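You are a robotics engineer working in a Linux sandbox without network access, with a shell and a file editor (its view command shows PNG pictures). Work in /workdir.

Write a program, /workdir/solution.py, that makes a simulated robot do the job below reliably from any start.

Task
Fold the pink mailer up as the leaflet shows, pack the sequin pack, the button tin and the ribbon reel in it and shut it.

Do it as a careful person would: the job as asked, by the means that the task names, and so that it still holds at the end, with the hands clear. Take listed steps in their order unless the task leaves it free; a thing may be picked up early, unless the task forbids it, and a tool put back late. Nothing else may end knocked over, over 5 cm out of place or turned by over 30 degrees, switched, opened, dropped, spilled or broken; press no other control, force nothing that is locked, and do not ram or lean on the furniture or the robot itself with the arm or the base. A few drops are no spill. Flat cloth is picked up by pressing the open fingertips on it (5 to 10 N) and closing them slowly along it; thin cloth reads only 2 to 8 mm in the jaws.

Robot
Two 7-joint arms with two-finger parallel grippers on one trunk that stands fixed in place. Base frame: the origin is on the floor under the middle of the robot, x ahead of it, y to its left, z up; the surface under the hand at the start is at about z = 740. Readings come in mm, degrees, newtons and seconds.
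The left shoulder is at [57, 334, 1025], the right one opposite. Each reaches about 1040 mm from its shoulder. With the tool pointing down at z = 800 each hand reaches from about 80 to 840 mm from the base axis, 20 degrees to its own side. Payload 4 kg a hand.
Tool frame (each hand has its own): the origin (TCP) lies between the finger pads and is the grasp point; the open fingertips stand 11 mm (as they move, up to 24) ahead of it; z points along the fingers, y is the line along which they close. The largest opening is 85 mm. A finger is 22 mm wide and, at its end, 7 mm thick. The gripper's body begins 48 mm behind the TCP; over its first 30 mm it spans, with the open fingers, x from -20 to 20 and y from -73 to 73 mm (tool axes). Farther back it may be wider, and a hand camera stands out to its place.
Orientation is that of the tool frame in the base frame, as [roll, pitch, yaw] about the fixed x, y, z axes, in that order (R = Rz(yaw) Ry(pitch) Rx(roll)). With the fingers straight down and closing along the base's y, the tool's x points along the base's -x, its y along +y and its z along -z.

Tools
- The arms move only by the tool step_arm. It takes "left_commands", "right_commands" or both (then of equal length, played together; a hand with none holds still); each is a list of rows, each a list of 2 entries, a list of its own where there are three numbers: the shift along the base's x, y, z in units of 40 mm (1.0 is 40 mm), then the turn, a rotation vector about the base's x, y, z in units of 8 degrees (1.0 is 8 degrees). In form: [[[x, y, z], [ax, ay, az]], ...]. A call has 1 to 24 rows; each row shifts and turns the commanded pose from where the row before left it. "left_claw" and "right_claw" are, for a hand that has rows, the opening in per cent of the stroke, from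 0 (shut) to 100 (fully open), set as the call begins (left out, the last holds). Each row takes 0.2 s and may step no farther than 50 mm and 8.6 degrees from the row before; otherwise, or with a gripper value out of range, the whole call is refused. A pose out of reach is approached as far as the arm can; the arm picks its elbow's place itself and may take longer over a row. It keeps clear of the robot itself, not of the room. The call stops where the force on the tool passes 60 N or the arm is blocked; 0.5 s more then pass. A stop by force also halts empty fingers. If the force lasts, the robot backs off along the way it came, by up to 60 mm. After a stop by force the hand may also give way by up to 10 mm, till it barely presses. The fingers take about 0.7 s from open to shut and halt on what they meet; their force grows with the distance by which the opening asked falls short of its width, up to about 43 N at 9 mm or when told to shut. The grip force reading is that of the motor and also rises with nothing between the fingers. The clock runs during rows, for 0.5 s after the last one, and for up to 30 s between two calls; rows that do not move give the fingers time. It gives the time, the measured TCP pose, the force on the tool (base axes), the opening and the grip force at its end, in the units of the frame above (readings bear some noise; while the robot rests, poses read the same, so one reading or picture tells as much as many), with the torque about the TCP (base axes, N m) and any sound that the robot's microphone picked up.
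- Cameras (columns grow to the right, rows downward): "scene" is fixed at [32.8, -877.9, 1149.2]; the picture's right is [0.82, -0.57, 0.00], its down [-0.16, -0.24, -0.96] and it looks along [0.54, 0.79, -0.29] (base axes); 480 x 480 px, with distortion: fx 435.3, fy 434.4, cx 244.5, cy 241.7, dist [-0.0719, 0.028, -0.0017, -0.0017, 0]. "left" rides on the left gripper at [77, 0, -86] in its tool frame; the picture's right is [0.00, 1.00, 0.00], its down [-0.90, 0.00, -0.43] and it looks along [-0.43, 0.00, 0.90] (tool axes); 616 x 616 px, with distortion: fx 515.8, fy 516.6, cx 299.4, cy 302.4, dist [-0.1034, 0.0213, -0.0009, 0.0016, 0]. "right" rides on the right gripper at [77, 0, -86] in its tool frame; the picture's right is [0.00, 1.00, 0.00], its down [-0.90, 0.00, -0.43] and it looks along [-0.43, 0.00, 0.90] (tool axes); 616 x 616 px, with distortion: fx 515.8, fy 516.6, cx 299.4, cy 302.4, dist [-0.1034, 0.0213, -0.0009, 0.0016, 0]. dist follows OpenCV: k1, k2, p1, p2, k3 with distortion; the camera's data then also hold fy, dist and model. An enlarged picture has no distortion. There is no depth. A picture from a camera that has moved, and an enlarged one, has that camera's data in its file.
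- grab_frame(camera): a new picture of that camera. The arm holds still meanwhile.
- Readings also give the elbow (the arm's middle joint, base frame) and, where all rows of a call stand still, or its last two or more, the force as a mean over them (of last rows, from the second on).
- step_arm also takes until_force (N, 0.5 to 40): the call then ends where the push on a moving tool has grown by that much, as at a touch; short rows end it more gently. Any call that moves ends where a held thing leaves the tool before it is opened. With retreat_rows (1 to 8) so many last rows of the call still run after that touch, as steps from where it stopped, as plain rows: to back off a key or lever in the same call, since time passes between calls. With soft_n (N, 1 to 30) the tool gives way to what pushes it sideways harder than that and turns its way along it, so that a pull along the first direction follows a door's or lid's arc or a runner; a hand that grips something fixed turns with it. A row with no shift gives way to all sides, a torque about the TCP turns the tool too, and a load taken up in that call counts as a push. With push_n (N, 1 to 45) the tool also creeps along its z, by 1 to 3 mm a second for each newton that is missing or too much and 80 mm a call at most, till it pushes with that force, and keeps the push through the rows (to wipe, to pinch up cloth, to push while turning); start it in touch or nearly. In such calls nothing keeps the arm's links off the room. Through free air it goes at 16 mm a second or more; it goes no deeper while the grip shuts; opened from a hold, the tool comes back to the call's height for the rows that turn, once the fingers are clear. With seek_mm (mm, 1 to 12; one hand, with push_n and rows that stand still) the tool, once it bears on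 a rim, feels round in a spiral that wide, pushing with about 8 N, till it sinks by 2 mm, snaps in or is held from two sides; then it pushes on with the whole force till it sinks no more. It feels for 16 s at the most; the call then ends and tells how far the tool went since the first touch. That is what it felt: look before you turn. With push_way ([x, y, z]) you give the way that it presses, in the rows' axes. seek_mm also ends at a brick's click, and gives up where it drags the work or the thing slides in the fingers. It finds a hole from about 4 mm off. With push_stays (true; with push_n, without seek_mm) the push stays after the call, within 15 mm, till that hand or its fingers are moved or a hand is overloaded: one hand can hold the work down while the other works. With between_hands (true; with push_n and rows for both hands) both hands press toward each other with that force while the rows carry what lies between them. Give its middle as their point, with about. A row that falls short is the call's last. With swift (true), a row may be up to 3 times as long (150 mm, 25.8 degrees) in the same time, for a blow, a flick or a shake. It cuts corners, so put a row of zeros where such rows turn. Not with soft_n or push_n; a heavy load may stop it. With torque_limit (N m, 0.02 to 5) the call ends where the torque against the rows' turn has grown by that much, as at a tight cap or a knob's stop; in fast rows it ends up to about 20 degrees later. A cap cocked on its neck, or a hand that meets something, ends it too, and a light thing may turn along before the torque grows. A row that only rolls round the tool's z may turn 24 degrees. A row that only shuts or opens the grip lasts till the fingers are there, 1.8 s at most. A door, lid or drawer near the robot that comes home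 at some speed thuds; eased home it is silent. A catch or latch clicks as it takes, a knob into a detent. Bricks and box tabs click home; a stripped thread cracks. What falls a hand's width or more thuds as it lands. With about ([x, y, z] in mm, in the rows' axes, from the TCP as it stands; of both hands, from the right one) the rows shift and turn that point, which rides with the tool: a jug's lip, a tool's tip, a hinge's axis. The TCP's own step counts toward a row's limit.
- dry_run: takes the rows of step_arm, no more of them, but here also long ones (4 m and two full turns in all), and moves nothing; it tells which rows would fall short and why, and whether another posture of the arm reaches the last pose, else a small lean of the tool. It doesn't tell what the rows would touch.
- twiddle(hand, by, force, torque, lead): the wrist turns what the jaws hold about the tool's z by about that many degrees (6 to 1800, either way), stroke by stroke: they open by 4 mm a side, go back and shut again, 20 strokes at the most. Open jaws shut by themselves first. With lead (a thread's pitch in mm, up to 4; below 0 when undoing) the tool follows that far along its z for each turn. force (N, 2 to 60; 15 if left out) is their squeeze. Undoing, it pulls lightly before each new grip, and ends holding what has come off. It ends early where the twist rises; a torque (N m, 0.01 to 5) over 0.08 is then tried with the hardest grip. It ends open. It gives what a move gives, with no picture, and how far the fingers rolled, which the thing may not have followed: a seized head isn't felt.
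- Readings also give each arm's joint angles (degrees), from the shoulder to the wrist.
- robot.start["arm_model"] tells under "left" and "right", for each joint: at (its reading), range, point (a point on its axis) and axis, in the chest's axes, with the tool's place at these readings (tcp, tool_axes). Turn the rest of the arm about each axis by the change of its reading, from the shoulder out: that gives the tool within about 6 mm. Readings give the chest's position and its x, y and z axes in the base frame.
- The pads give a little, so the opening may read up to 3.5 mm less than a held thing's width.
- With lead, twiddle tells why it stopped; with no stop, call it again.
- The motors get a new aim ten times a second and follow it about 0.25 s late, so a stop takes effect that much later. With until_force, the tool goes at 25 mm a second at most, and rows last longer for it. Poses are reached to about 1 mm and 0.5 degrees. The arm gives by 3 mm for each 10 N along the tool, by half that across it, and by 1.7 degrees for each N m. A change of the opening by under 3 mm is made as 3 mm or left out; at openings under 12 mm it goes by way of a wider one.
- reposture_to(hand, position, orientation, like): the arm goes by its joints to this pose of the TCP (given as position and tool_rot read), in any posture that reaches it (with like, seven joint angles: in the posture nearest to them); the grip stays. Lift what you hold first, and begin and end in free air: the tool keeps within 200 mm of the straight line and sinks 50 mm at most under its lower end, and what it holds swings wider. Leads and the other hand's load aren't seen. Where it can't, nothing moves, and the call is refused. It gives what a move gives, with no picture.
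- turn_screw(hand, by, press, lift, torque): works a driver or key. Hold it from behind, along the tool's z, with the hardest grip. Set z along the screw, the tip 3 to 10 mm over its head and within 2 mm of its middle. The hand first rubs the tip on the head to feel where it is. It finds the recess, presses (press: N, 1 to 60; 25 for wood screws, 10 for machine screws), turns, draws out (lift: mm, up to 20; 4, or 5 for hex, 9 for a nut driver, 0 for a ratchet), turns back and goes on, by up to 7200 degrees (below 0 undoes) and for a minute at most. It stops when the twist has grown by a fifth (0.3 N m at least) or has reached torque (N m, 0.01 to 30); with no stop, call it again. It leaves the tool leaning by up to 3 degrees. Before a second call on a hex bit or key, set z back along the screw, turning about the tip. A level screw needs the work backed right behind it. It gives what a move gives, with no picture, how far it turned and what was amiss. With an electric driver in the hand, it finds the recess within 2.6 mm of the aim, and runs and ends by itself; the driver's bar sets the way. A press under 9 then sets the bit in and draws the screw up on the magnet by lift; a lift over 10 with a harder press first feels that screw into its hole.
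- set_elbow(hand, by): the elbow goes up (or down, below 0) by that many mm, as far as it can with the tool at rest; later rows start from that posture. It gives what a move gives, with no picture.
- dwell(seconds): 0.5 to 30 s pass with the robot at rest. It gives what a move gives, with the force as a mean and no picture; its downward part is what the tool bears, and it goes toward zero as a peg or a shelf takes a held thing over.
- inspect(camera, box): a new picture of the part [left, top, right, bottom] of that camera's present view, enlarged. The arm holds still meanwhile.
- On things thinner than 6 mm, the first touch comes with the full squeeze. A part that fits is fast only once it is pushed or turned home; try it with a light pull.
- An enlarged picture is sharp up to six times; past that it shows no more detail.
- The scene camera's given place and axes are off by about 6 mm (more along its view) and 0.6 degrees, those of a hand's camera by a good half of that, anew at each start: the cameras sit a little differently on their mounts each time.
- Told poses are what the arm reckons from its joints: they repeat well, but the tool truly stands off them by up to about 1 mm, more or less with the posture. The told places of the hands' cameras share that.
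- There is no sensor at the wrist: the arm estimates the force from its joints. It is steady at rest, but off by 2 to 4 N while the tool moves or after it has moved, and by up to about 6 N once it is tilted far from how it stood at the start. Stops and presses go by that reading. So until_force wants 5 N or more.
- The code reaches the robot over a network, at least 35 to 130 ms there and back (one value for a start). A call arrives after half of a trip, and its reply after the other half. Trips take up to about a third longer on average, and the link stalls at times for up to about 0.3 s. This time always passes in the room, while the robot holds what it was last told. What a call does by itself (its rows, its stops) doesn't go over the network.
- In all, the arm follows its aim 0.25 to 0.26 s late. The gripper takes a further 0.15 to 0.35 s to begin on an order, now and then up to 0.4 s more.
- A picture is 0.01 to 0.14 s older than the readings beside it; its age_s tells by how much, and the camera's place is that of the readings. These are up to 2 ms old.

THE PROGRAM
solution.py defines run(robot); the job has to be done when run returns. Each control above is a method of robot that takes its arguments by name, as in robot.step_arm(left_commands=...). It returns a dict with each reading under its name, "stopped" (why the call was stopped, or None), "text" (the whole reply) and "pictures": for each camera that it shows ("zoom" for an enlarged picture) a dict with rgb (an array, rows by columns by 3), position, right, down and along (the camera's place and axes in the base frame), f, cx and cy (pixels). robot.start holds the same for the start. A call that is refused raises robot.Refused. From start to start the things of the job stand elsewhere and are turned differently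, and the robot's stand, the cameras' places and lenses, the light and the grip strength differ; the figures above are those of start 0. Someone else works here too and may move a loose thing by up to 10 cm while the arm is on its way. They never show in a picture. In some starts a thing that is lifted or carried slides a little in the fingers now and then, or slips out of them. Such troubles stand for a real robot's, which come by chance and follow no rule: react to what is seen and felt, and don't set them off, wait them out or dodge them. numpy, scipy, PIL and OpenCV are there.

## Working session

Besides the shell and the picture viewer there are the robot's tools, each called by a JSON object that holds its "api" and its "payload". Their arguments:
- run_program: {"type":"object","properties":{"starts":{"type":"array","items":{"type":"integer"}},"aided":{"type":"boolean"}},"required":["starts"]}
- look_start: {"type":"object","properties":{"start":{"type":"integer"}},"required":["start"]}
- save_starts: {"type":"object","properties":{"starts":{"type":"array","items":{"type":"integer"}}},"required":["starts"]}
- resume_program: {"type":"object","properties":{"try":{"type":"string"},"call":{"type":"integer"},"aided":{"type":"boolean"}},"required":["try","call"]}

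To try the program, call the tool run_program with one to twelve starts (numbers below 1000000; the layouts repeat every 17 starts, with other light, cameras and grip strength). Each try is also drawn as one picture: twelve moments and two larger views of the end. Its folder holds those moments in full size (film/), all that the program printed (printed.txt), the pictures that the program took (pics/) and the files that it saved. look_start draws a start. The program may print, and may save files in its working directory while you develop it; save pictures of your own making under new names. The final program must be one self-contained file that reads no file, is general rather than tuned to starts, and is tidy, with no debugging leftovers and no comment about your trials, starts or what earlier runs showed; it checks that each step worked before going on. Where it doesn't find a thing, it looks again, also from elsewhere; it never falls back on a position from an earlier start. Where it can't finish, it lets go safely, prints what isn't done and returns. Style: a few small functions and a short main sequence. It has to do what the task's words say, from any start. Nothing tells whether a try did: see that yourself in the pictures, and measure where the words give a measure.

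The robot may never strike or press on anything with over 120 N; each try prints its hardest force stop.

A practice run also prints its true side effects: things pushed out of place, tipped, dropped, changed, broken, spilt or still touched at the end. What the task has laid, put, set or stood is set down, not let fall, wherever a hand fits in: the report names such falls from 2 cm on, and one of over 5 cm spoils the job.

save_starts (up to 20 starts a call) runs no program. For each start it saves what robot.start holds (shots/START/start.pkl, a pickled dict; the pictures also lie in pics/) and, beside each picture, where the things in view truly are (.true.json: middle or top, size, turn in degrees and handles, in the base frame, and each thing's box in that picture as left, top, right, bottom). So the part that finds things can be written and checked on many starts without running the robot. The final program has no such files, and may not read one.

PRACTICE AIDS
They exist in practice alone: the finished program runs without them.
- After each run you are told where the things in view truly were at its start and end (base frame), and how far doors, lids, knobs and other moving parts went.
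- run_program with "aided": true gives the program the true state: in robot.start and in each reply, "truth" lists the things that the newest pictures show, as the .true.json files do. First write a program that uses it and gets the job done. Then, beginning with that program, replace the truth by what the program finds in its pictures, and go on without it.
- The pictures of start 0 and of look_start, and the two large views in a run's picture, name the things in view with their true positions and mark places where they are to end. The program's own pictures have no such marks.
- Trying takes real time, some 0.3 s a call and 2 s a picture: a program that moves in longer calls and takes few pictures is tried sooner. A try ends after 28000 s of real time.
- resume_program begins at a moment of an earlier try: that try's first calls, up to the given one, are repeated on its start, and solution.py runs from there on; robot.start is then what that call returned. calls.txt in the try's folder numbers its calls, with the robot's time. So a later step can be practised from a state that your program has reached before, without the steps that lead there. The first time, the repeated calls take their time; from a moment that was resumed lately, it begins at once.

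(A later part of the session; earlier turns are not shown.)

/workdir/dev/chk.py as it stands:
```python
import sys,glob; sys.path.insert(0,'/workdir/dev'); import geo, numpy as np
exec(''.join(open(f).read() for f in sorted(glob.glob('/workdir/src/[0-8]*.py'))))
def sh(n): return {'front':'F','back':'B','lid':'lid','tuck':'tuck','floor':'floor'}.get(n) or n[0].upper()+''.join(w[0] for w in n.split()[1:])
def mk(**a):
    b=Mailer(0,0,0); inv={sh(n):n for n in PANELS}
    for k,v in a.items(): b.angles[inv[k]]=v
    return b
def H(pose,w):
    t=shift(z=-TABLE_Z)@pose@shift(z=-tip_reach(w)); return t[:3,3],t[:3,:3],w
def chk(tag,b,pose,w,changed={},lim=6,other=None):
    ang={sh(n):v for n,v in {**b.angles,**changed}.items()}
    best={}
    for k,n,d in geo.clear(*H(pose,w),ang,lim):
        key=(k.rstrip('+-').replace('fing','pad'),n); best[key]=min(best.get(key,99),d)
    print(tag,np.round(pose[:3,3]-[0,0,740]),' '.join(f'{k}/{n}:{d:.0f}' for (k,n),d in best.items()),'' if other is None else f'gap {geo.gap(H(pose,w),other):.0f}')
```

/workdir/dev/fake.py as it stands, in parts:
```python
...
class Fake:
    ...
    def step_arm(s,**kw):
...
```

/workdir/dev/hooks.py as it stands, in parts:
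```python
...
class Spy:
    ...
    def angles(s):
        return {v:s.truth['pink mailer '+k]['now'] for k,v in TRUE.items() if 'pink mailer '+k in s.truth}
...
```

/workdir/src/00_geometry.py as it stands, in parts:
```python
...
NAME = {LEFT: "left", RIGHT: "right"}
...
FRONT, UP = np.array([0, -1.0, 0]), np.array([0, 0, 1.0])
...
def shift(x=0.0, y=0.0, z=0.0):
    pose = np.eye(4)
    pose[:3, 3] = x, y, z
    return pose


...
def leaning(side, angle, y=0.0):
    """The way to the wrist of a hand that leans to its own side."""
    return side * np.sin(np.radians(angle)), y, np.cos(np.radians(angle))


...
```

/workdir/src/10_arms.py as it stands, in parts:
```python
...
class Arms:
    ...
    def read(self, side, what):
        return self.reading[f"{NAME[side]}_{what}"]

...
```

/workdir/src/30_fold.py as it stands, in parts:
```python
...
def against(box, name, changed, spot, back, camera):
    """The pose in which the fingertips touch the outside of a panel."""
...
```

```bash
cd /workdir/runs && sed -n '/STAGE raiseR/,/STAGE tray/p' 028_start8/log.txt | cut -c1-220 | grep -v " rest "; cat ../dev/geo.py | head -120
```

```text
STAGE raiseR 148
149 hold_ears t289 l(-11,-4,20) F-0,-1,-1 M479,115,741,-87,0
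150 hold_ears t292 l(-101,5,89) F0,0,-1 w33.9 
151 look 
  SEEN 480,115,-87 err 0.4,0.3,-0.2
152 draw_ears t294 l(-98,5,23) F1,1,-1 
153 draw_ears t296 l(-96,5,24) F-1,1,-1 w3.2 M479,114,742,-87,0 Lfe=88 Lbe=88
154 draw_ears t298 l(-94,4,9) F1,-7,25 M481,114,742,-87,0 F=92 B=92 Lfe=89 Lbe=89
155 hold_ears t300 l(-95,5,8) F1,-0,-1 w16.0 M481,114,741,-87,0 F=85 B=82 Lfe=81 Lbe=81
156 look 
  SEEN 481,114,-87 err 0.3,-0.2,-0.3
157 draw_ears t301 l(-97,5,13) F0,1,-2 B=81
158 draw_ears t303 l(-95,5,13) F0,-1,2 w2.9 M481,114,742,-87,0 Lfe=90 Lbe=90
159 draw_ears t304 l(-94,4,7) F0,-6,20 M481,114,741,-87,0 F=90 B=87 Lfe=90 Lbe=91
160 look 
  SEEN 481,114,-88 err 0.3,-0.1,-0.3
STAGE hold 160
161 roll_side t308 r(220,-5,53) F4,0,-0 w48.0 Ro=35
162 roll_side t311 r(88,-5,71) F4,0,-2 M481,114,742,-88,0 Ri=3 Ro=85 Rfe=89 Rbe=89
163 roll_side t314 r(77,-4,31) F1,1,1 M481,114,741,-88,0 Rt=98 Ri=29 Ro=89
164 roll_side t315 r(84,-5,13) F-1,0,2 w37.1 Ri=55
165 roll_side t316 r(89,-5,12) F-2,-0,3 w33.9 Rt=92 Ri=69 Ro=90 Rbe=90
166 lock_side t318 l(-96,4,7) F-3,-0,-0 r(94,-5,11) F7,-2,4 w9.3 M481,115,741,-87,0 Rt=71 Ri=109 stopped in row 2 (right hand): the held thing left the tool; the commanded pose is now the measured one
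167 lock_side t319 r(94,-5,11) F5,-2,4 
168 lock_side t320 r(94,-5,11) F13,-9,36 
STAGE lockR 168
169 run t322 l(-94,6,9) F1,0,-2 w33.9 M482,116,741,-88,0 Lfe=81 Lbe=80 Rt=73 Ri=107
170 run t324 l(-94,5,109) F1,1,-2 Rt=75 Ri=105
173 look 
  SEEN 482,117,-88 err 0.4,0.6,0.0 Rt=90/80 Ri=90/101
174 pry t332 l(-252,0,20) F0,1,0 w19.2 M482,117,741,-88,0
175 pry t333 l(-244,0,0) F-3,-1,5 M483,117,741,-88,0
176 pry t334 l(-240,0,1) F-19,1,4 
177 pry t336 l(-239,-1,11) F-17,0,0 M482,117,741,-87,0 Lt=4 Li=5
178 pry t338 l(-231,3,8) F-10,-0,1 M483,116,741,-88,0 Lt=9 Li=10 Rt=81 Ri=100
179 pry t340 l(-210,1,31) F-2,1,-1 M483,116,742,-88,0 Lt=11 Li=11 Lo=15
180 raise_side t343 l(-107,1,48) F-1,-1,0 r(98,-4,9) F9,-5,32 M485,114,741,-88,0 Lt=127 Lo=12 Lfe=88 Lbe=88 Ri=98
181 raise_side t345 Lo=10 Lfe=85 Lbe=86 Rt=82
182 raise_side t347 l(-226,1,50) F0,-1,-0 M485,115,742,-88,0 Lt=71 Li=5 Lo=4
185 look 
  SEEN 485,116,-88 err 0.2,0.1,-0.1 Lo=50/4 Ri=90/98
STAGE raiseL 185
186 roll_side t355 l(-218,-4,53) F1,-1,0 w48.3 
187 roll_side t358 l(-86,-4,72) F-1,-2,-0 r(95,-5,9) F6,-3,29 M485,116,741,-88,0 Lt=129 Li=11 Lo=10 Lfe=86
188 roll_side t360 l(-76,-4,30) F-0,1,2 Lt=149 Lo=1 Lfe=96 Lbe=96
189 roll_side t362 l(-82,-4,14) F-1,0,6 w37.8 M485,117,741,-88,0 Lt=157 Li=13 Lfe=105 Lbe=104
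190 roll_side t363 l(-89,-4,11) F2,0,3 w34.9 
191 lock_side t364 l(-91,-4,15) F1,-1,10 w3.5 F=88 Lt=115 Li=57 Lfe=95 Lbe=95
192 lock_side t365 l(-92,-4,15) F-0,-1,8 
193 lock_side t367 l(-90,-3,12) F-2,-6,42 F=91 Lt=118 Li=56 Lfe=96 Lbe=96 Rt=84 Ri=97
STAGE lockL 193
194 run t368 l(-92,-5,10) F3,0,-0 w30.7 r(91,-5,8) F2,-1,28 M484,120,742,-87,0 Lt=122 Li=50 Lfe=97
198 run t377 r(91,-6,10) F2,-0,-2 w30.1 M484,122,741,-88,0 Ri=95
202 look 
  SEEN 485,121,-88 err 0.7,-0.2,-0.1 Li=90/29 Lfe=90/81 Lbe=90/80
203 look 
  SEEN 485,122,-88 err 0.7,0.2,-0.4 Li=90/29 Lfe=90/81 Lbe=90/80
STAGE tray 203
"""offline kinematics + collision model"""
import numpy as np, pickle, cv2
from scipy.spatial.transform import Rotation as Rot
from scipy.spatial import cKDTree
S0=pickle.load(open('/workdir/shots/0/start.pkl','rb')); AM=S0['arm_model']; CH=np.array([0,0,1024.9])
def rod(a,t):
    K=np.array([[0,-a[2],a[1]],[a[2],0,-a[0]],[-a[1],a[0],0]]); return np.eye(3)+np.sin(t)*K+(1-np.cos(t))*K@K
for h in AM:
    for k in ('at','range','point','axis','tcp','tool_axes'): AM[h][k]=np.array(AM[h][k],float)
    AM[h]['axis']/=np.linalg.norm(AM[h]['axis'],axis=1)[:,None]
def fk(h,q):
    m=AM[h]; R=np.eye(3); t=np.zeros(3); P=[]; A=[]
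    for i in range(7):
        P.append(R@m['point'][i]+t); A.append(R@m['axis'][i])
        Ri=rod(m['axis'][i],np.radians(q[i]-m['at'][i])); t=R@(m['point'][i]-Ri@m['point'][i])+t; R=R@Ri
    return R@m['tcp']+t+CH, R@m['tool_axes'].T, np.array(P)+CH, np.array(A)
def ik(h,q,p,R,it=12):
    q=np.array(q,float); lo,hi=AM[h]['range'].T
    for k in range(it):
        p0,R0,P,A=fk(h,q); e=np.r_[(p-p0)/300,Rot.from_matrix(R@R0.T).as_rotvec()]
        if np.abs(e).max()<3e-4: break
        J=np.vstack([np.cross(A,p0-P).T/300,A.T]); w=np.ones(7)
        for _ in range(3):
            Jw=J*w; dq=np.degrees(w*(Jw.T@np.linalg.solve(Jw@Jw.T+1e-4*np.eye(6),e)))
            dq*=min(1,15/np.abs(dq).max())
            bad=((q+dq<lo)|(q+dq>hi))&(w>0)
            if not bad.any(): break
            w[bad]=0
        q=np.clip(q+dq,lo,hi)
    p0,R0,P,A=fk(h,q)
    return q,np.linalg.norm(p-p0),np.degrees(Rot.from_matrix(R@R0.T).magnitude())
def margin(h,q):
    lo,hi=AM[h]['range'].T; m=np.minimum(q-lo,hi-q); m[3]=min(hi[3]-q[3],q[3]-10); return m
def reach(w): return 11+np.sqrt(57.5**2-(w/2-5.7)**2)-44
def slab(a,b,ha,hb,step):
    """surface points of a bar from a to b (y,z), half thickness ha (in plane), hb (x)"""
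    a,b=np.array(a,float),np.array(b,float); L=np.linalg.norm(b-a); u=(b-a)/L; n=np.array([-u[1],u[0]])
    S=np.linspace(0,L,int(L/step)+2); N=np.linspace(-ha,ha,int(2*ha/step)+2); X=np.linspace(-hb,hb,int(2*hb/step)+2)
    s,t,x=np.meshgrid(S,N,X,indexing='ij'); m=(np.abs(t)>=ha-1e-6)|(np.abs(x)>=hb-1e-6)|(s==0)|(s>=L-1e-6)
    yz=a+s[m][:,None]*u+t[m][:,None]*n; return np.c_[x[m],yz]
def box(x0,x1,y0,y1,z0,z1,step=6):
    p=slab(((y0+y1)/2,z0),((y0+y1)/2,z1),(y1-y0)/2,(x1-x0)/2,step); p[:,0]+=(x0+x1)/2; return p
_c={}
def hand(w):
    w=round(w)
    if w in _c: return _c[w]
    t=reach(w); y=w/2; parts={}
    th=np.radians(np.interp(w,[0,85],[46,0])); drv=np.array([30.6+31.7*np.cos(th-0.119),-83.5+31.7*np.sin(th-0.119)])
    for s,nm in ((1,'+'),(-1,'-')):
        f=np.array([1,s,1])
        parts['pad'+nm]=np.vstack([box(-11,11,y,y+3.3,t-2,t,2),box(-11,11,y,y+7,t-37.5,t-2,2)])*f
        parts['fing'+nm]=box(-7,7,y+7,y+13,t-38,t-8,2.5)*f
        parts['link'+nm]=np.vstack([slab((y+1,t-42),(y+31,t-43),6,13.5,3),slab((y+25,t-44),drv,6,13.5,4),slab((y+7.5,t-45),(13.2,-77.5),6,19.5,4),slab((30,-83.5),drv,7,13.5,5)])*f
    parts['palm']=np.vstack([box(-19,19,-20,20,-60,-48),box(-19,19,-40,40,-95,-66)])
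    a=np.linspace(0,2*np.pi,36); z=np.arange(-330,-93,6.); A,Z=np.meshgrid(a,z); r=np.where(Z<-230,46,38)
    parts['wrist']=np.c_[(r*np.cos(A)).ravel(),(r*np.sin(A)).ravel(),Z.ravel()]
    parts['box']=box(-54,-31,-16,16,-120,-78); parts['cam']=np.vstack([box(64,96,-13,13,-118,-79),box(37,66,-5,5,-128,-105)]); parts['vis']=box(33,72,-45,45,-165,-128)
    _c[w]=parts; return parts
def mir(p): return [(-x,y) for x,y in p[::-1]]
EAR=[(95,61.5),(145,61.5),(149.5,66),(149.5,105),(125,118.5),(95,120)]
WING=[(87,125),(96,126.5),(105,131),(114,138),(123,147),(133,160),(141,173),(141,211),(87,231)]
# name: parent, hinge point, hinge axis, polygon (flat)
PAN={'floor':(None,None,None,[(-98.2,-59),(98.2,-59),(98.2,59),(-98.2,59)]),
 'F':('floor',(0,-59),(-1,0),[(-95,-121),(95,-121),(95,-59),(-95,-59)]),
 'B':('floor',(0,59),(1,0),[(-95,59),(95,59),(95,122),(-95,122)]),
 'lid':('B',(0,122),(1,0),[(-87,122),(87,122),(87,236.3),(-87,236.3)]),
 'tuck':('lid',(0,236.3),(1,0),[(-82,236.3),(82,236.3),(82,275),(77,287),(64,293.5),(-64,293.5),(-77,287),(-82,275)])}
for s,n in ((1,'R'),(-1,'L')):
    f=(lambda p:p) if s>0 else mir
    PAN[n+'o']=('floor',(s*98.2,0),(0,-s),f([(98.2,-60.3),(161.4,-60.3),(161.4,60.3),(98.2,60.3)]))
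    PAN[n+'t']=(n+'o',(s*161.4,0),(0,-s),f([(161.4,-56.5),(168.2,-56.5),(168.2,56.5),(161.4,56.5)]))
    PAN[n+'i']=(n+'t',(s*168.2,0),(0,-s),f([(168.2,-56.5),(228.5,-53),(231.5,-42),(231.5,42),(228.5,53),(168.2,56.5)]))
    PAN[n+'be']=('B',(s*95,0),(0,-s),f(EAR)); PAN[n+'fe']=('F',(s*95,0),(0,-s),f([(x,-y) for x,y in EAR[::-1]]))
    PAN[n+'w']=('lid',(s*87,0),(0,-s),f(WING))
def frames(ang):
    F={'floor':(np.eye(3),np.zeros(3))}
    for n,(par,hp,ax,poly) in PAN.items():
        if par:
            Ri=rod(np.array([*ax,0.]),np.radians(ang.get(n,0))); c=np.array([*hp,1.5]); R,t=F[par]; F[n]=(R@Ri,R@(c-Ri@c)+t)
    return F
def pdist(pts,poly):
    P=np.array(poly,float); E=np.roll(P,-1,0)-P; N=np.c_[E[:,1],-E[:,0]]/np.linalg.norm(E,axis=1)[:,None]
    d=(pts[:,:2]@N.T-(N*P).sum(1)).max(1); z=np.abs(pts[:,2]-1.5)-1.5
    return np.where((d>0)|(z>0),np.hypot(np.maximum(d,0),np.maximum(z,0)),np.maximum(d,z))
def clear(tcp,R,w,ang,lim=6):
    """near pairs between a hand (mailer frame) and the panels / table"""
    out=[]; F=frames(ang); parts={k:v@R.T+tcp for k,v in hand(w).items()}
    for k,p in parts.items():
        if p[:,2].min()<lim and not k.startswith(('pad','fing')) or p[:,2].min()<-1.5: out.append((k,'table',p[:,2].min()))
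        for n,(Rn,t) in F.items():
            d=pdist((p-t)@Rn,PAN[n][3]).min()
            if d<lim: out.append((k,n,d))
    return out
def gap(a,b):
    A=np.vstack([v@a[1].T+a[0] for v in hand(a[2]).values()])[::2]; B=np.vstack([v@b[1].T+b[0] for v in hand(b[2]).values()])[::2]
    return cKDTree(A).query(B,distance_upper_bound=99)[0].min()
def draw(hands,ang,view,size=400,scale=0.9,c=(0,20,90)):
    az,el=np.radians(view); v=np.array([np.sin(az)*np.cos(el),-np.cos(az)*np.cos(el),np.sin(el)]); r=np.array([np.cos(az),np.sin(az),0]); u=np.cross(v,r)
    im=np.full((size,size,3),255,np.uint8); pr=lambda P: np.c_[size/2+scale*(P-c)@r,size/2-scale*(P-c)@u].astype(np.int32)
    for (tcp,R,w),col in zip(hands,((160,60,0),(0,110,0))):
        for k,p in hand(w).items():
            hull=cv2.convexHull(pr(p@R.T+tcp)) if not k.startswith('link') else None
            if hull is not None: cv2.polylines(im,[hull],True,col,1)
            else:
                for x,y in pr(p@R.T+tcp):
                    if 0<=x<size and 0<=y<size: im[y,x]=col
    for n,(R,t) in frames(ang).items():
        cv2.polylines(im,[pr(np.c_[PAN[n][3],np.full(len(PAN[n][3]),1.5)]@R.T+t)],True,(120,80,255),1)
    return im
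```

```bash
cd /workdir/runs && grep -l click */log.txt; for f in $(grep -l click */log.txt | tail -5); do echo == $f; grep -B9 -A3 click $f | cut -c1-230 | grep -v " rest "; done | head -120
```

```text
021_start15/log.txt
024_start15/log.txt
028_start1/log.txt
028_start8/log.txt
== 021_start15/log.txt
STAGE raiseL 44
45 roll_side t311 l(-220,-5,54) F1,1,-1 w47.9 M544,1,741,-93,0
46 roll_side t314 l(-88,-5,74) F-3,2,-0 Lt=28 Li=13 Lo=90 Lfe=90 Lbe=90
47 roll_side t317 l(-77,-6,32) F-0,-0,3 Lt=96 Li=30
48 roll_side t318 l(-87,-4,19) F-8,-3,10 w38.4 Li=56
49 roll_side t319 l(-95,-2,22) F-14,-4,19 w36.1 Li=66 Lo=89
STAGE rollL 49
50 lock_side t320 l(-91,-4,17) F3,2,8 w17.9 Lt=78 Li=92 Rt=52 Ri=78
51 lock_side t321 l(-95,-4,17) F-1,-1,9 Lt=70 Li=110
52 lock_side t323 l(-95,-4,15) F-4,-3,26 Lt=80 Li=100 Lo=90 heard: click, click
53 lock_side t324 l(-94,-6,11) F-1,-0,-2 w30.5 F=86 Li=99
== 024_start15/log.txt
STAGE hold 12
13 roll_side t255 r(221,-6,54) F3,-0,-0 w48.7 Rfe=84
14 roll_side t259 r(89,-6,73) F5,-0,1 M538,-4,742,-94,0 Rt=28 Ri=13 Ro=90 Rfe=90 Rbe=90
15 roll_side t261 r(78,-6,32) F1,0,2 M538,-4,741,-94,0 Rt=93 Ri=36
16 roll_side t262 r(85,-7,13) F0,1,2 w38.1 Ri=61
17 roll_side t263 r(91,-6,12) F-2,2,3 w34.4 Ri=69
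STAGE rollR 17
18 lock_side t265 r(98,-7,11) F2,0,3 w9.5 M538,-6,741,-94,0 Rt=70 Ri=110
19 lock_side t266 r(97,-7,11) F3,1,4 
20 lock_side t268 r(98,-5,6) F7,-5,25 Rt=80 Ri=100 heard: click, click
21 lock_side t269 r(95,-7,11) F-1,-0,0 w30.5 
--
48 roll_side t316 l(-94,-0,23) F-13,-6,18 w36.1 Lt=98 Li=63 Lo=89
STAGE rollL 48
49 lock_side t316 l(-89,-1,19) F3,2,11 w19.9 Lt=84 Li=83
50 lock_side t318 l(-89,-1,19) F5,2,11 Li=85
51 lock_side t319 l(-89,-0,12) F5,-4,30 Lt=78 Li=92
52 lock_side t321 l(-95,-4,11) F0,-0,-1 w30.0 Lt=80 Li=99
56 unpin t328 r(11,-4,20) F1,1,-1 M539,-7,741,-94,0 B=89 heard: click, click
== 028_start1/log.txt
172 lock_side t338 l(-86,-4,24) F12,0,16 w47.6 r(85,-5,3) F2,2,14 M471,109,741,-90,0 Lt=18 Li=101
173 lock_side t339 l(-86,-4,24) F11,1,17 
174 lock_side t340 l(-85,-3,22) F6,-7,54 Lt=19 Li=103 Lbe=90
STAGE lockL 174
175 run t342 l(-86,-4,23) F11,1,17 w47.6 Lt=21 Li=100 Rt=77
179 run t350 r(95,-6,13) F0,-1,1 w46.5 M469,98,748,-90,2 Rt=80 Ri=100
184 look t358 l(-211,-13,355) F-1,1,-2 
== 028_start8/log.txt
164 roll_side t315 r(84,-5,13) F-1,0,2 w37.1 Ri=55
165 roll_side t316 r(89,-5,12) F-2,-0,3 w33.9 Rt=92 Ri=69 Ro=90 Rbe=90
166 lock_side t318 l(-96,4,7) F-3,-0,-0 r(94,-5,11) F7,-2,4 w9.3 M481,115,741,-87,0 Rt=71 Ri=109 stopped in row 2 (right hand): the held thing left the tool; the commanded pose is now the measured one
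167 lock_side t319 r(94,-5,11) F5,-2,4 
168 lock_side t320 r(94,-5,11) F13,-9,36 
STAGE lockR 168
169 run t322 l(-94,6,9) F1,0,-2 w33.9 M482,116,741,-88,0 Lfe=81 Lbe=80 Rt=73 Ri=107
170 run t324 l(-94,5,109) F1,1,-2 Rt=75 Ri=105
173 look 
  SEEN 482,117,-88 err 0.4,0.6,0.0 Rt=90/80 Ri=90/101
174 pry t332 l(-252,0,20) F0,1,0 w19.2 M482,117,741,-88,0
```

```bash
cd /workdir/runs && for s in 1 15; do echo == $s; sed -n '/STAGE earsL/,/STAGE tray/p' 028_start$s/log.txt | cut -c1-200 | grep -v " rest " | head -24; done; grep -h "held thing" 028_start8/calls.txt | head -3; sed -n 166,168p 028_start8/calls.txt | cut -c1-300
```

```text
== 1
STAGE earsL 99
100 pin t203 l(-10,-3,20) F-1,0,-0 w0.0 
101 pin t204 l(-11,-2,3) F-6,-7,41 
102 look 
  SEEN 477,121,-90 err 1.0,0.6,-0.1 Rfe=0/-10
103 fold_ears t208 r(164,-89,46) F-2,-0,2 w0.0 
104 fold_ears t213 r(67,-25,20) F1,2,1 Rfe=141
105 fold_ears t217 
106 fold_ears t219 r(121,-22,16) F-0,1,2 Rfe=81
107 fold_ears t220 r(169,-15,66) F0,1,0 
108 fold_ears t221 r(163,76,44) F-1,-0,2 w0.0 
109 fold_ears t225 l(-14,4,3) F-8,0,41 r(67,26,20) F-2,0,1 M482,123,741,-86,0 F=81 B=61 Rt=1 Rfe=94 Rbe=-7
110 fold_ears t230 M482,122,741,-86,0
111 fold_ears t232 r(124,24,15) F-1,1,2 F=79 Rfe=65
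112 fold_ears t233 r(171,5,64) F-0,1,3 lid=0
116 look 
  SEEN 482,123,-86 err 0.4,0.9,0.0 Rfe=85/65 Rbe=-7/-7
STAGE earsR 116
117 pry t240 r(254,-1,20) F1,2,1 w19.9 
118 pry t241 r(247,-1,0) F2,-1,5 
119 pry t242 r(242,-1,0) F15,-1,6 
120 pry t244 r(241,-1,10) F12,-0,3 Rt=5 Ri=5
121 pry t246 r(234,3,7) F9,3,1 Rt=9 Ri=9
122 pry t248 r(212,0,33) F-0,2,0 Rt=11 Ri=10 Ro=17
== 15
STAGE earsL 102
103 pin t202 l(-10,-3,21) F-1,0,-2 w0.0 
104 pin t203 l(-9,-3,3) F-7,-6,39 
105 look 
  SEEN 486,120,-90 err 0.1,0.9,-0.0 Rfe=0/-9
106 fold_ears t206 r(164,-88,45) F1,-1,1 w0.0 
107 fold_ears t211 r(66,-25,19) F2,2,1 F=83 Rfe=144
108 fold_ears t216 
109 fold_ears t217 r(121,-22,15) F3,0,1 F=81 Rfe=83
110 fold_ears t219 r(167,-14,65) F1,0,1 
111 fold_ears t221 r(161,77,42) F2,-0,1 w0.0 
112 fold_ears t225 l(-11,2,3) F-8,-1,34 r(66,27,19) F2,0,1 M492,122,741,-86,0 B=60 Rfe=95 Rbe=-6
113 fold_ears t230 
114 fold_ears t232 r(123,25,15) F-0,-1,-0 F=78 Rfe=67
115 fold_ears t232 r(170,7,64) F1,1,-1 lid=0
119 look 
  SEEN 492,123,-86 err 0.1,0.9,-0.2 Rfe=85/67 Rbe=-6/-6
STAGE earsR 119
120 pry t240 r(254,-0,20) F-0,-1,0 w19.6 
121 pry t241 r(247,-1,0) F0,2,2 
122 pry t242 r(242,-1,0) F13,0,4 
123 pry t243 r(241,-1,9) F12,0,1 Rt=4 Ri=5
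124 pry t245 r(233,1,8) F8,1,2 Rt=10 Ri=10
125 pry t247 r(213,0,32) F3,-0,-1 Rt=12 Ri=11 Ro=15
166 317.5 s step_arm
167 318.7 s step_arm
168 320.4 s step_arm
```

```bash
cd /workdir/runs && for f in 01[6-9]_*/log.txt 02[0-4]_*/log.txt; do n=$(grep -c -E "roll_side|lock_side" $f); [ $n -gt 0 ] && { echo "== $f"; grep -E "roll_side|lock_side|draw_ears|hold_ears" $f | cut -c1-150 | sed -E 's/ t[0-9]+ / /; s/M[0-9,-]+ //; s/_side//' | head -14; }; done | head -100
```

```text
== 016_start15/log.txt
20 roll r(220,-5,54) F3,-0,1 w47.9 
21 roll r(88,-4,73) F5,0,0 F=81 Lbe=77 Rt=23 Ri=12 Ro=93 Rfe=114 Rbe=99
22 roll r(82,-5,67) F4,-1,4 Rt=47 Ri=13 Rbe=104
23 roll r(77,-5,60) F1,-0,5 Rt=50 Ri=39 Rfe=112
24 roll r(77,-5,42) F2,0,8 Rt=31 Ri=89 Ro=90 Rfe=90 Rbe=92
25 roll r(78,-5,39) F-5,1,10 w54.3 Rt=28 Ri=95 Ro=89 Rbe=89
26 roll r(78,-5,36) F-14,2,8 w55.7 Rt=26 Ri=98
27 roll l(-24,0,4) F-1,-1,3 r(81,-5,34) F0,1,3 w56.3 Rt=25 stopped in row 1 (right hand): the held thing left the tool; th
28 roll 
29 roll r(93,-5,21) F-4,-2,4 Rt=27 Ri=95
30 roll r(93,-5,20) F-3,-2,4 w60.5 
== 017_start15/log.txt
58 roll r(221,-6,55) F0,-0,0 w48.7 
59 roll r(89,-6,73) F5,0,-0 F=80 B=77 Rt=24 Ri=11 Ro=93 Rfe=106 Rbe=102
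60 roll r(83,-6,67) F4,-1,3 Rt=48 Ri=13
61 roll r(80,-6,60) F2,-2,4 Rt=65 Ri=21 Rbe=104
62 roll r(79,-6,36) F1,1,1 Rt=56 Ri=72 Ro=88 Rfe=89 Rbe=90
63 roll r(82,-6,30) F-3,0,0 w36.1 Rt=51 Ri=93 Rbe=89
64 roll r(85,-6,27) F-8,-1,5 w26.9 B=78 Rt=47 Ri=107
65 roll r(88,-6,26) F-9,1,5 w22.7 Ri=113 Ro=90
66 roll B=79 Rt=49 Ri=114
67 roll r(90,-6,24) F-4,-4,14 Rt=53 Ri=115
68 roll r(95,-6,16) F-1,-2,1 w40.9 B=80 Rt=51 Ri=112
== 018_start15/log.txt
10 roll r(221,-5,54) F2,-0,2 w48.7 Rfe=88
11 roll r(89,-5,73) F5,0,-1 Rt=28 Ri=13 Ro=90 Rw=1 Rfe=90 Rbe=90
12 roll r(83,-5,67) F3,0,2 Rt=51
13 roll r(79,-6,60) F3,-1,3 Rt=68 Ri=16
14 roll r(73,-5,49) F-5,-2,18 Rt=70 Ri=23
15 roll l(-97,1,7) F-1,-0,2 r(83,-5,37) F1,1,1 w56.8 Rt=81 Ri=19 Ro=80 Rbe=89 stopped in row 1 (right hand): the held thing left the tool; t
16 roll r(86,-4,32) F1,-1,3 w57.7 Ri=20 stopped in row 1 (right hand): the held thing left the tool; the commanded pose is
17 roll r(92,-4,28) F1,1,4 w58.0 Rt=85 Ri=24 Ro=78 stopped in row 1 (right hand): the held thing left the tool; the comman
18 roll l(-94,2,8) F-1,-0,0 
19 roll r(92,-4,27) F1,2,4 stopped in row 4 (right hand): the held thing left the tool; the commanded pose is now the meas
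20 roll r(91,-4,26) F0,0,5 w58.5 M538,-1,741,-93,0
== 019_start15/log.txt
10 roll r(221,-5,54) F2,0,1 w48.7 Rfe=83
11 roll r(89,-5,73) F5,0,-0 Rt=28 Ri=13 Ro=90 Rfe=90 Rbe=90
12 roll r(83,-5,67) F3,0,2 Rt=52
13 roll r(80,-6,60) F3,-1,2 Rt=76 Ri=11
14 roll r(79,-5,36) F1,0,2 Rt=94 Ri=28
15 roll r(83,-6,29) F-3,1,0 w35.6 Ri=49
16 roll r(89,-5,24) F-4,-1,-1 w22.4 Ri=69 Ro=89
17 roll r(90,-5,24) F-4,0,4 w19.9 Rt=87 Ri=79
18 roll Rt=85 Ri=81
19 roll r(91,-5,25) F-1,-2,14 
20 roll r(95,-5,15) F-0,1,-0 w40.0 Rt=72 Ri=102
== 020_start15/log.txt
2 roll l(-96,1,7) F-3,-5,20 r(220,-5,54) F3,-0,2 w48.7 Rfe=83
3 roll r(88,-5,73) F4,0,0 Rt=29 Ri=13 Ro=90 Rw=1 Rfe=90
4 roll r(83,-5,67) F3,1,1 Rt=54
5 roll r(80,-5,59) F3,-1,2 Rt=77 Ri=11
6 roll r(78,-4,33) F1,1,2 Rt=94 Ri=32
7 roll r(84,-5,14) F-2,-1,0 w37.2 Ri=60
8 roll r(91,-6,12) F-3,0,1 w33.3 Rt=92 Ri=71 Ro=89
9 roll l(-94,1,7) F-2,-2,3 r(97,-5,11) F0,1,2 w9.2 Rt=71 Ri=110 stopped in row 2 (right hand): the held thing left the too
10 roll 
11 roll r(96,-5,11) F7,-3,16 Ro=90
12 roll r(94,-5,4) F-1,0,-0 w40.3 Rt=74 Ri=105
== 021_start15/log.txt
2 hold_ears l(-10,-5,20) F-1,1,-1 r(232,-2,50) F2,-0,-1 M538,0,741,-92,0
3 hold_ears l(-101,3,90) F-0,0,-1 w33.9 
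5 draw_ears l(-97,3,11) F-1,-1,1 
6 draw_ears l(-95,3,11) F-0,1,-0 w3.1 Lfe=88 Lbe=88
7 draw_ears l(-93,3,7) F-2,-5,18 F=85 B=82 Lfe=90 Lbe=90
8 roll r(221,-5,54) F3,-0,0 w48.7 
9 roll r(89,-5,73) F5,-1,1 Rt=28 Ri=13 Ro=91 Rfe=92 Rbe=92
10 roll r(78,-5,34) F4,1,5 Rt=74 Ri=60 Rfe=90
11 roll l(-93,2,7) F-2,-0,2 r(84,-6,14) F-0,-1,-0 w36.7 Ri=79 Ro=89 stopped in row 2 (right hand): the held thing left the
12 roll r(91,-4,12) F0,-0,2 w33.6 Ri=89
15 draw_ears l(-98,5,19) F-0,-1,-0 Lbe=80
16 draw_ears l(-96,6,19) F-2,-1,1 w3.1 Lfe=89 Lbe=89
17 draw_ears l(-94,7,8) F-1,-6,22 F=91 B=91 Lfe=91 Lbe=91
18 lock r(95,-4,11) F-2,-0,-0 w9.5 Rt=69 Ri=111
== 024_start15/log.txt
2 hold_ears l(-10,-5,20) F-1,1,-1 r(232,-2,50) F2,-0,-1 M538,0,741,-92,0
3 hold_ears l(-101,3,90) F-0,0,-1 w33.9 
5 draw_ears l(-96,3,23) F-1,-1,0 
6 draw_ears l(-95,3,23) F-1,-0,-0 w3.1 Lfe=87 Lbe=86
7 draw_ears l(-92,4,8) F-1,-3,19 F=92 B=92 Lfe=90 Lbe=90 Ro=40 Rbe=88
8 hold_ears l(-96,3,8) F-1,0,-0 w16.0 F=84 B=82 Lfe=82 Lbe=79 Rbe=80
10 draw_ears l(-97,3,12) F-0,-1,-1 B=80 Lbe=80
11 draw_ears l(-95,4,12) F-1,-0,2 w3.1 Lfe=89 Lbe=88
12 draw_ears l(-93,3,7) F-2,-6,18 F=89 B=84 Lfe=90 Lbe=90
13 roll r(221,-6,54) F3,-0,-0 w48.7 Rfe=84
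14 roll r(89,-6,73) F5,-0,1 Rt=28 Ri=13 Ro=90 Rfe=90 Rbe=90
15 roll r(78,-6,32) F1,0,2 Rt=93 Ri=36
16 roll r(85,-7,13) F0,1,2 w38.1 Ri=61
17 roll r(91,-6,12) F-2,2,3 w34.4 Ri=69
```

```bash
cd /workdir/runs && grep -B2 -A1 click 028_start8/log.txt 028_start1/log.txt | cut -c1-330; sed -n '/STAGE raiseR/,/STAGE lockR/p' 028_start1/log.txt | cut -c1-160 | tail -12
```

```text
028_start8/log.txt-170 run t324 l(-94,5,109) F1,1,-2 Rt=75 Ri=105
028_start8/log.txt-171 rest t328 l(-208,-5,235) F0,-1,-0 Rt=79 Ri=102
028_start8/log.txt:172 rest t329 l(-208,-6,234) F0,-0,0 w85.1 Rt=80 Ri=101 heard: click, click
028_start8/log.txt-173 look 
--
028_start1/log.txt-178 rest t348 l(-210,-13,235) F0,-0,-1 
028_start1/log.txt-179 run t350 r(95,-6,13) F0,-1,1 w46.5 M469,98,748,-90,2 Rt=80 Ri=100
028_start1/log.txt:180 rest t354 r(212,-19,236) F-1,0,0 M540,-100,970,-178,51 heard: click, click
028_start1/log.txt-181 rest t355 r(209,-19,234) F-0,2,2 w85.0 M528,-80,786,-177,48 B=56 Lo=47 Ri=99 Rw=1 Rbe=-4 heard: thud
141 look 
  SEEN 469,117,-90 err 1.4,0.1,0.3
STAGE hold 141
142 roll_side t281 r(221,-4,54) F-2,1,2 w48.3 
143 roll_side t284 r(89,-4,72) F3,-0,2 M469,117,742,-90,0 Rt=24 Ri=12 Ro=90 Rfe=90 Rbe=-8
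144 roll_side t287 r(79,-3,35) F1,-2,8 M469,117,741,-90,0 Rt=101 Ri=32
145 roll_side t289 r(82,-3,22) F1,-2,13 w45.8 Rt=100 Ri=59
146 roll_side t289 r(85,-3,19) F-6,-0,10 w50.4 
147 lock_side t291 r(83,-3,22) F-14,1,10 w44.8 Rt=97 Ri=64 Ro=89
148 lock_side t292 r(84,-3,22) F-12,-1,11 M469,116,741,-90,0
149 lock_side t294 r(82,-3,14) F-8,-3,28 Ri=66
STAGE lockR 149
```

```bash
cd /workdir && cat dev/fake.py dev/t6.py; grep -ho "stopped in row.*\|out of reach.*" runs/*/log.txt | sed -E 's/[0-9.]+/N/g' | cut -c1-170 | sort | uniq -c | sort -rn | head; nproc
```

```text
"""kinematic stand-in for the robot: reach, joint margins, hand-hand gap"""
import sys,os,pickle,numpy as np
sys.path.insert(0,'/workdir/dev'); import geo
from scipy.spatial.transform import Rotation as Rot
def caller():
    fr=sys._getframe(2)
    while fr.f_code.co_name in ('call','move','move_both','wait','grip','settle','<listcomp>'): fr=fr.f_back
    return fr.f_code.co_name
class Refused(Exception): pass
class Fake:
    Refused=Refused
    def __init__(s,start,place):
        d=pickle.load(open(f'/workdir/shots/{start}/start.pkl','rb')); s.place=place
        s.q={h:np.array(d[h+'_joint angles'],float) for h in ('left','right')}; s.w={h:85. for h in s.q}; s.t=0
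        s.cmd={h:geo.fk(h,s.q[h])[:2] for h in s.q}; s.start=s.reply(); s.start['pictures']=d['pictures']; s.verbose=False; s.bad=[]; s.worst={}; s.gaps=True; s.trace=[]
    def reply(s,text=''):
        r={'stopped':None,'text':text,'time':s.t}
        for h in s.q:
            p,R=geo.fk(h,s.q[h])[:2]
            r.update({h+'_position':p,h+'_tool_rot':Rot.from_matrix(R).as_euler('xyz',degrees=True),h+'_force':np.zeros(3),h+'_gripper_width':s.w[h],h+'_joint angles':s.q[h].copy()})
        return r
    def step_arm(s,**kw):
        H=[h for h in s.q if h+'_commands' in kw]; notes={}
        for h in H:
            if h+'_claw' in kw: assert 0<=kw[h+'_claw']<=100.001; s.w[h]=kw[h+'_claw']*.85
        N=len(kw[H[0]+'_commands']); assert 1<=N<=24
        for i in range(N):
            for h in H:
                d,a=map(np.array,kw[h+'_commands'][i]); assert np.linalg.norm(d)*40<=50 and np.linalg.norm(a)*8<=8.6
                p,R=s.cmd[h]; s.cmd[h]=p+40*d,Rot.from_rotvec(a*8,degrees=True).as_matrix()@R
                q,e,ea=geo.ik(h,s.q[h],*s.cmd[h]); dq=np.abs(q-s.q[h]).max(); s.q[h]=q
                if e>1 or ea>1: notes[h+' SHORT']=max(notes.get(h+' SHORT',0),round(e+ea))
                m=geo.margin(h,q)
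                s.worst[h]=min(s.worst.get(h,99),m.min()-e-ea)
                if m.min()<8: k=f'{h} j{m.argmin()+1}'; notes[k]=min(notes.get(k,99),round(m.min()))
                if dq>25: notes[h+' fast']=max(notes.get(h+' fast',0),round(dq))
                P=geo.fk(h,q)[2]
                if P[3:,2].min()<740+62: notes[h+' low']=round(P[3:,2].min()-740)
            if s.gaps and (i%2==0 or i==N-1):
                a,b=[(*s.cmd[h],s.w[h]) for h in s.q]
                if np.linalg.norm(a[0]-b[0])<330:
                    g=geo.gap(a,b)
                    if g<22: notes['gap']=min(notes.get('gap',99),round(g))
            s.trace.append({h:(*s.cmd[h],s.w[h]) for h in s.q}|{'moving':H,'fn':caller()})
        s.t+=0.2*N+0.6
        t=' '.join(f'{k}={v}' for k,v in notes.items())
        if s.verbose: t+=' q '+' '.join(str(np.round(s.q[h]).astype(int)) for h in H)
        return s.reply(t or 'time')
    def reposture_to(s,hand,position,orientation,like):
        s.cmd[hand]=np.array(position),Rot.from_euler('xyz',orientation,degrees=True).as_matrix()
        s.q[hand]=geo.ik(hand,like,*s.cmd[hand],it=40)[0]; s.t+=2; return s.reply('time')
    def dwell(s,seconds): s.t+=seconds; return s.reply('time')
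look=true_look
def run(robot):
    spy,arms,box=begin(robot)
    for s in NAME: rest(arms,box,s,0)
    raise_front(arms,box); raise_back(arms,box)
    pin_floor(arms,box,RIGHT); fold_ears(arms,box,LEFT); unpin(arms,box,RIGHT)
    pin_floor(arms,box,LEFT); fold_ears(arms,box,RIGHT); raise_side(arms,box,RIGHT)
    hold_ears(arms,box,LEFT); roll_side(arms,box,RIGHT); lock_side(arms,box,RIGHT)
    arms.move(LEFT,at_ears(box,LEFT,96,9),width=34,least=4); arms.move(LEFT,shift(z=100)@arms.here(LEFT)); rest(arms,box,LEFT,0)
    raise_side(arms,box,LEFT); roll_side(arms,box,LEFT); lock_side(arms,box,LEFT)
    for s in NAME: arms.grip(s,30); rest(arms,box,s)
    box.angles.update(front=89,back=89)
    S=SHUT
    clamp_wall(arms,box,-S)
    crease_tuck(arms,box,S); rest(arms,box,S,0)
    fold_wing(arms,box,S); rest(arms,box,S,0)
    pin_wall(arms,box,S); arms.grip(-S,32); rest(arms,box,-S,90)
    fold_wing(arms,box,-S); rest(arms,box,-S,0)
    lower_lid(arms,box,-S); unpin(arms,box,-S); unpin(arms,box,S)
SHUT=RIGHT
     11 stopped in row N (right hand): the held thing left the tool; the commanded pose is now the measured one
      6 out of reach, approached as far as the arm can: row N (row N: joint N at its end (N is at the shoulder); short by N mm and N degrees)
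      3 stopped in row N (right hand): the force on the tool passed its limit at N N (the readings are from after the stop); the commanded pose is now the measured on
      3 stopped in row N (left hand): the held thing left the tool; the commanded pose is now the measured one
      3 stopped in row N (left hand): the force on the tool changed by as much as was asked; the commanded pose now lies on the row's line, as far along as the tool got
      3 out of reach, approached as far as the arm can: row N (row N: the arm would meet the robot's body; short by N mm and N degrees)
      2 stopped in row N (right hand): the force on the tool passed its limit at N N (the readings are from after the stop); the commanded pose is now the measured one
      2 stopped in row N (left hand): the force on the tool passed its limit at N N (the readings are from after the stop); the commanded pose is now the measured one
      1 stopped in row N (right hand): the force on the tool changed by as muc |l [-N N N] F[ N  N -N] |r [  N -N   -N] F[-N  N  N ] M[N N N] -N/N 
      1 stopped in row N (right hand): the force on the tool changed by as muc |l [-N  N   N] F[ N -N  N] |r [ Ne+N -Ne+N -Ne-N] F[-N  N  N] M[N N N] -N/N 
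2
```

```bash
cd /workdir/runs && grep -E "raise_back|raise_front|STAGE (front|back)" -A0 028_start8/log.txt | cut -c1-170; sed -n '/STAGE ribbon/,$p' 028_start8/log.txt | cut -c1-170 | grep -v " rest "; 
```

```text
59 raise_front t96 r(48,-26,30) F4,-12,9 M481,111,741,-89,0 F=142 Lfe=-14 Rfe=-14
60 raise_front t102 M482,111,741,-89,0 F=145 Lfe=-24 Rfe=-24
61 raise_front t104 r(37,-81,41) F2,2,-1 M482,111,741,-88,0 F=85 Lfe=-10 Rfe=-10
--
STAGE front 68
--
78 raise_back t139 l(-90,191,40) F-3,-1,-2 Lw=100
79 raise_back t140 
80 raise_back t143 l(-125,189,76) F-1,-1,-1 w50.6 Lw=52
81 raise_back t145 l(-98,190,23) F1,-2,-0 
82 raise_back t147 l(-97,190,21) F1,-0,-4 w2.9 Lw=62
83 raise_back t148 r(17,192,113) F2,1,-1 M481,114,742,-89,0
--
86 raise_back t158 l(-111,-6,118) F-0,-1,4 M477,115,742,-87,0 Lw=-7 Rbe=1
87 raise_back t159 l(-110,-52,77) F1,-1,12 Lw=-11 Lbe=-5 Rbe=-6
88 raise_back t166 M478,115,741,-87,0 Lbe=-16 Rbe=-16
89 raise_back t169 l(-112,70,133) F-2,-3,2 M478,116,742,-87,1 lid=3 Lw=-1 Lbe=-4 Rbe=-4
90 raise_back t171 l(-112,70,132) F2,-2,-1 w30.1 M478,116,742,-87,0 lid=1 Lw=4
--
STAGE back 98
STAGE ribbon reel 250
251 clamp_wall t484 r(95,-15,85) F0,-2,-0 w32.0 
252 clamp_wall t484 r(94,-15,45) F2,-0,0 
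253 clamp_wall t486 r(95,-15,45) F0,-0,0 w9.6 M485,123,742,-88,0
254 clamp_wall t487 r(94,-15,44) F2,-3,8 M485,123,741,-88,0
255 look 
  SEEN 485,124,-88 err 0.0,0.4,-0.1
256 crease_tuck t493 l(-189,64,266) F1,-1,-2 w39.7 M486,125,742,-88,0
257 crease_tuck t494 l(-125,62,238) F0,-1,-1 w39.7 
258 crease_tuck t495 l(-61,62,209) F0,-1,-1 
259 crease_tuck t497 l(-60,62,209) F3,-1,-1 w2.9 M485,125,742,-88,0 tuck=-1
260 crease_tuck t500 l(-62,33,173) F5,-1,-0 M486,126,742,-88,0 tuck=103 Ri=96
261 crease_tuck t502 
262 crease_tuck t504 l(-61,38,197) F3,-2,-2 tuck=54 Rt=85
263 crease_tuck t505 l(-62,38,197) F2,-2,-2 w30.1 M485,125,742,-88,0
264 crease_tuck t508 l(-190,-25,182) F3,-0,-1 
268 look 
  SEEN 487,125,-88 err 2.1,0.1,0.2 tuck=53/54
STAGE tuck 268
269 fold_wing t517 l(-160,86,135) F1,-2,-0 w0.0 
270 fold_wing t521 l(-64,34,102) F-1,-1,-2 M486,124,742,-88,1 lid=-2 Lw=142 Ri=95
271 fold_wing t527 Lw=141
272 fold_wing t528 l(-106,30,102) F1,-1,-0 M486,124,741,-88,0 Lw=82
273 fold_wing t530 l(-165,23,139) F1,-1,-2 M486,125,741,-88,0 B=89
276 look 
  SEEN 486,125,-88 err 1.0,0.1,0.0 Lw=85/82
STAGE wing1 276
277 pin_wall t537 l(-102,-10,72) F2,0,-0 w7.0 
278 pin_wall t539 l(-94,-10,53) F0,-1,0 Lfe=89
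279 run t541 r(97,-17,39) F1,-1,1 w32.3 M485,125,741,-88,0 Ri=94
283 look 
  SEEN 486,125,-88 err 0.9,0.2,-0.5 Li=90/29 Lo=90/4 Lbe=90/80
STAGE swap 283
284 fold_wing t549 r(160,89,133) F2,-0,-3 w0.0 
285 fold_wing t553 r(63,37,104) F3,-1,-4 M469,189,742,-100,0 lid=-0 Lo=6 Lw=106 Lfe=81 Rw=2
286 fold_wing t559 M470,189,741,-101,0 Lw=82
287 fold_wing t560 r(106,33,103) F0,0,-4 M469,189,741,-101,0
288 fold_wing t561 r(165,25,140) F2,1,-3 
292 look 
  SEEN 470,188,-101 err 1.1,-0.4,-0.2 Li=90/29 Lo=90/6 Lfe=90/81 Lbe=90/79 Rw=88/2
STAGE wing2 292
293 lower_lid t568 r(20,58,226) F1,-0,-1 w37.1 
294 lower_lid t570 r(20,49,173) F2,-3,6 M470,189,741,-101,0 lid=2 tuck=102
295 lower_lid t574 l(-34,-5,49) F0,-0,0 r(19,-3,153) F2,1,8 M477,186,743,-112,2 F=88 B=91 lid=28 tuck=65 Lo=4 Lw=74 Lfe=70 stopped in row 12 (right hand): the force on th
296 lower_lid t576 l(-35,-7,49) F2,-0,3 r(17,-8,149) F2,1,0 M473,188,742,-112,1 stopped in row 11 (right hand): the force on the tool passed its limit at 63 N (the readin
297 lower_lid t578 l(-38,-12,50) F1,-1,3 r(12,-27,154) F10,2,22 w80.0 M462,186,744,-118,2 F=84 lid=30 tuck=60 Lfe=61 stopped in row 3 (right hand): the force on the tool 
298 lower_lid t580 r(10,-33,142) F4,-2,8 M461,186,744,-119,2 tuck=58 stopped in row 11 (right hand): the force on the tool passed its limit at 64 N (the readings are from
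STAGE lid 298
299 run t584 M461,187,744,-119,2
300 unpin t585 r(10,-33,170) F-1,-0,-1 M461,187,747,-119,5 F=87 lid=27 tuck=65
304 unpin t593 l(-39,-11,84) F1,-1,-2 M459,189,741,-118,0 tuck=53 Lfe=65
308 look 
  SEEN 459,189,-118 err 0.2,-0.4,-0.3 lid=12/13 tuck=90/51 Li=90/29 Lw=85/73 Lfe=90/65 Rw=88/1
sequin pack:-4,28,11 y60 t0 button tin:-42,-29,11 y-5 t0 ribbon reel:20,-24,11 y-171 t0
```

```bash
cd /workdir/runs && grep -h -A1 "out of reach" */log.txt | cut -c1-330 | head -14; grep -l "out of reach" */log.txt
```

```text
 t10.6  |l -21.3,-23.1,4.4 F -5,-3,26 |r 36.0,-166.2,-5.2 F 1,-0,-1 M[0 0 1] -91/0  right hand out of reach, approached as far as the arm can: row 6 (row 6: joint 4, 6 at its end (1 is at the shoulder); short by 14.0 mm and 1.0 degree
zoom M[0 0 1] -91/0 
--
15 pry t30 l(22,40,3) F-1,0,34 r(34,-120,21) F4,-4,-2 M441,37,742,-102,0 F=28 right hand out of reach, approached as far as the arm can: row 4 (row 4: the arm would meet the robot's body; short by 5.0 mm and 4.0 degrees)
16 raise_front t31 l(22,40,3) F-1,0,34 r(34,-119,22) F5,-5,-3 F=29 right hand out of reach, approached as far as the arm can: row 1 (row 1: the arm would meet the robot's body; short by 10.0 mm and 4.0 degrees)
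17 raise_front t38 l(22,40,3) F-1,1,34 
18 raise_front t41 l(22,41,3) F-1,2,34 r(40,-61,48) F1,-2,-1 M444,36,741,-101,0 F=94 B=0 right hand out of reach, approached as far as the arm can: row 10 (row 10: the arm would meet the robot's body; short by 8.0 mm and 2.0 degrees)
19 rest t45 l(22,41,3) F-1,2,33 r(226,-19,200) F5,3,-2 F=67
--
79 fold_ears t180 l(-24,1,3) F-7,-9,41 r(191,-80,97) F6,3,-1 w0.0  right hand out of reach, approached as far as the arm can: row 4 (row 4: joint 4 at its end (1 is at the shoulder); short by 40.0 mm and 1.0 degrees)
80 fold_ears t182 l(-24,1,3) F-7,-9,41 r(181,-81,86) F6,0,-2  right hand out of reach, approached as far as the arm can: row 2 (row 2: joint 4 at its end (1 is at the shoulder); short by 15.0 mm and 0.0 degrees)
81 fold_ears t187 l(-24,1,3) F-6,-8,41 M441,41,741,-100,0
--
51 rest t435 r(164,-34,214) F-1,-0,-1  right hand out of reach, approached as far as the arm can: row 8 (row 8: joint 4 at its end (1 is at the shoulder); short by 28.0 mm and 6.0 degrees)
009_start15/log.txt
014_start11/log.txt
025_start15/log.txt
```

```bash
cd /workdir && cat > /tmp/c1.py <<'E'
exec(open('/workdir/dev/chk.py').read())
for side in (1,-1):
  n=NAME[side]; S=n[0].upper()
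  for end,wall,W in ((1,'back','B'),(-1,'front','F')):
   for wa in ((78,84) if end>0 else (85,)):
    b=mk(F=85,B=80,**{S+'be':-11,S+'fe':-11}); b.angles[wall]=wa
    ear=f'{n} {wall} ear'
    def at(angle,wall_angle):
        back = leaning(side, np.interp(angle, (30, 120), (45, 40)), np.interp(angle, (0, 120), (-0.175 - 0.125 * end, -0.25 * end)))
        return against(b, ear, {ear: angle, wall: wall_angle}, (side * 138, end * 75), back, FRONT + 0.6 * UP)
    if side<0: continue
    a0=at(-16,81 if end>0 else 85)
    for dy in (20,):
      o=shift(y=end*dy)
      chk(f'{wall}{wa} hi',b,o@shift(z=45)@a0@shift(z=-45),0,lim=12)
      for z in (45,30,15,0): chk(f'{wall}{wa} z{z}',b,o@a0@shift(z=-z),0,lim=12)
      chk('  a0',b,a0,0,lim=12)
E
python3 /tmp/c1.py
```

```text
back78 hi [162.  96.  88.]  
back78 z45 [162.  96.  43.] pad/Rbe:10 
back78 z30 [152. 100.  33.] pad/Rbe:10 
back78 z15 [142. 105.  23.] pad/Rbe:10 link/Rbe:11 
back78 z0 [132. 109.  13.] pad/Rbe:10 link/Rbe:5 
  a0 [132.  89.  13.] pad/Rbe:-1 link/Rbe:0 link/Rw:8 
back84 hi [162.  96.  88.]  
back84 z45 [162.  96.  43.]  
back84 z30 [152. 100.  33.]  
back84 z15 [142. 105.  23.]  
back84 z0 [132. 109.  13.] link/Rbe:6 
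  a0 [132.  89.  13.] pad/Rbe:-1 link/Rbe:-1 link/Rw:11 
front85 hi [ 164. -108.   92.]  
front85 z45 [ 164. -108.   47.]  
front85 z30 [ 154. -107.   36.]  
front85 z15 [ 143. -106.   26.]  
front85 z0 [ 132. -106.   15.]  
  a0 [132. -86.  15.] pad/Rfe:0 link/Rfe:3 
```

```bash
cd /workdir && cat > solution.py <<'E'
def run(robot):
    L=open('log.txt','w')
    def go(rows):
        r=robot.step_arm(left_commands=rows); print(r['left_position'],r['stopped'],[l[:200] for l in r['text'].split('\n') if 'reach' in l or 'command' in l],file=L,flush=True)
    go([[[1,0,0.3],[0,0,0]]]*12)
    go([[[0,0,0],[0,0,0]]])
    go([[[-1,0,-0.3],[0,0,0]]]*6)
    go([[[0,0,0],[0,0,0]]])
E
```

```text
(no output)
```

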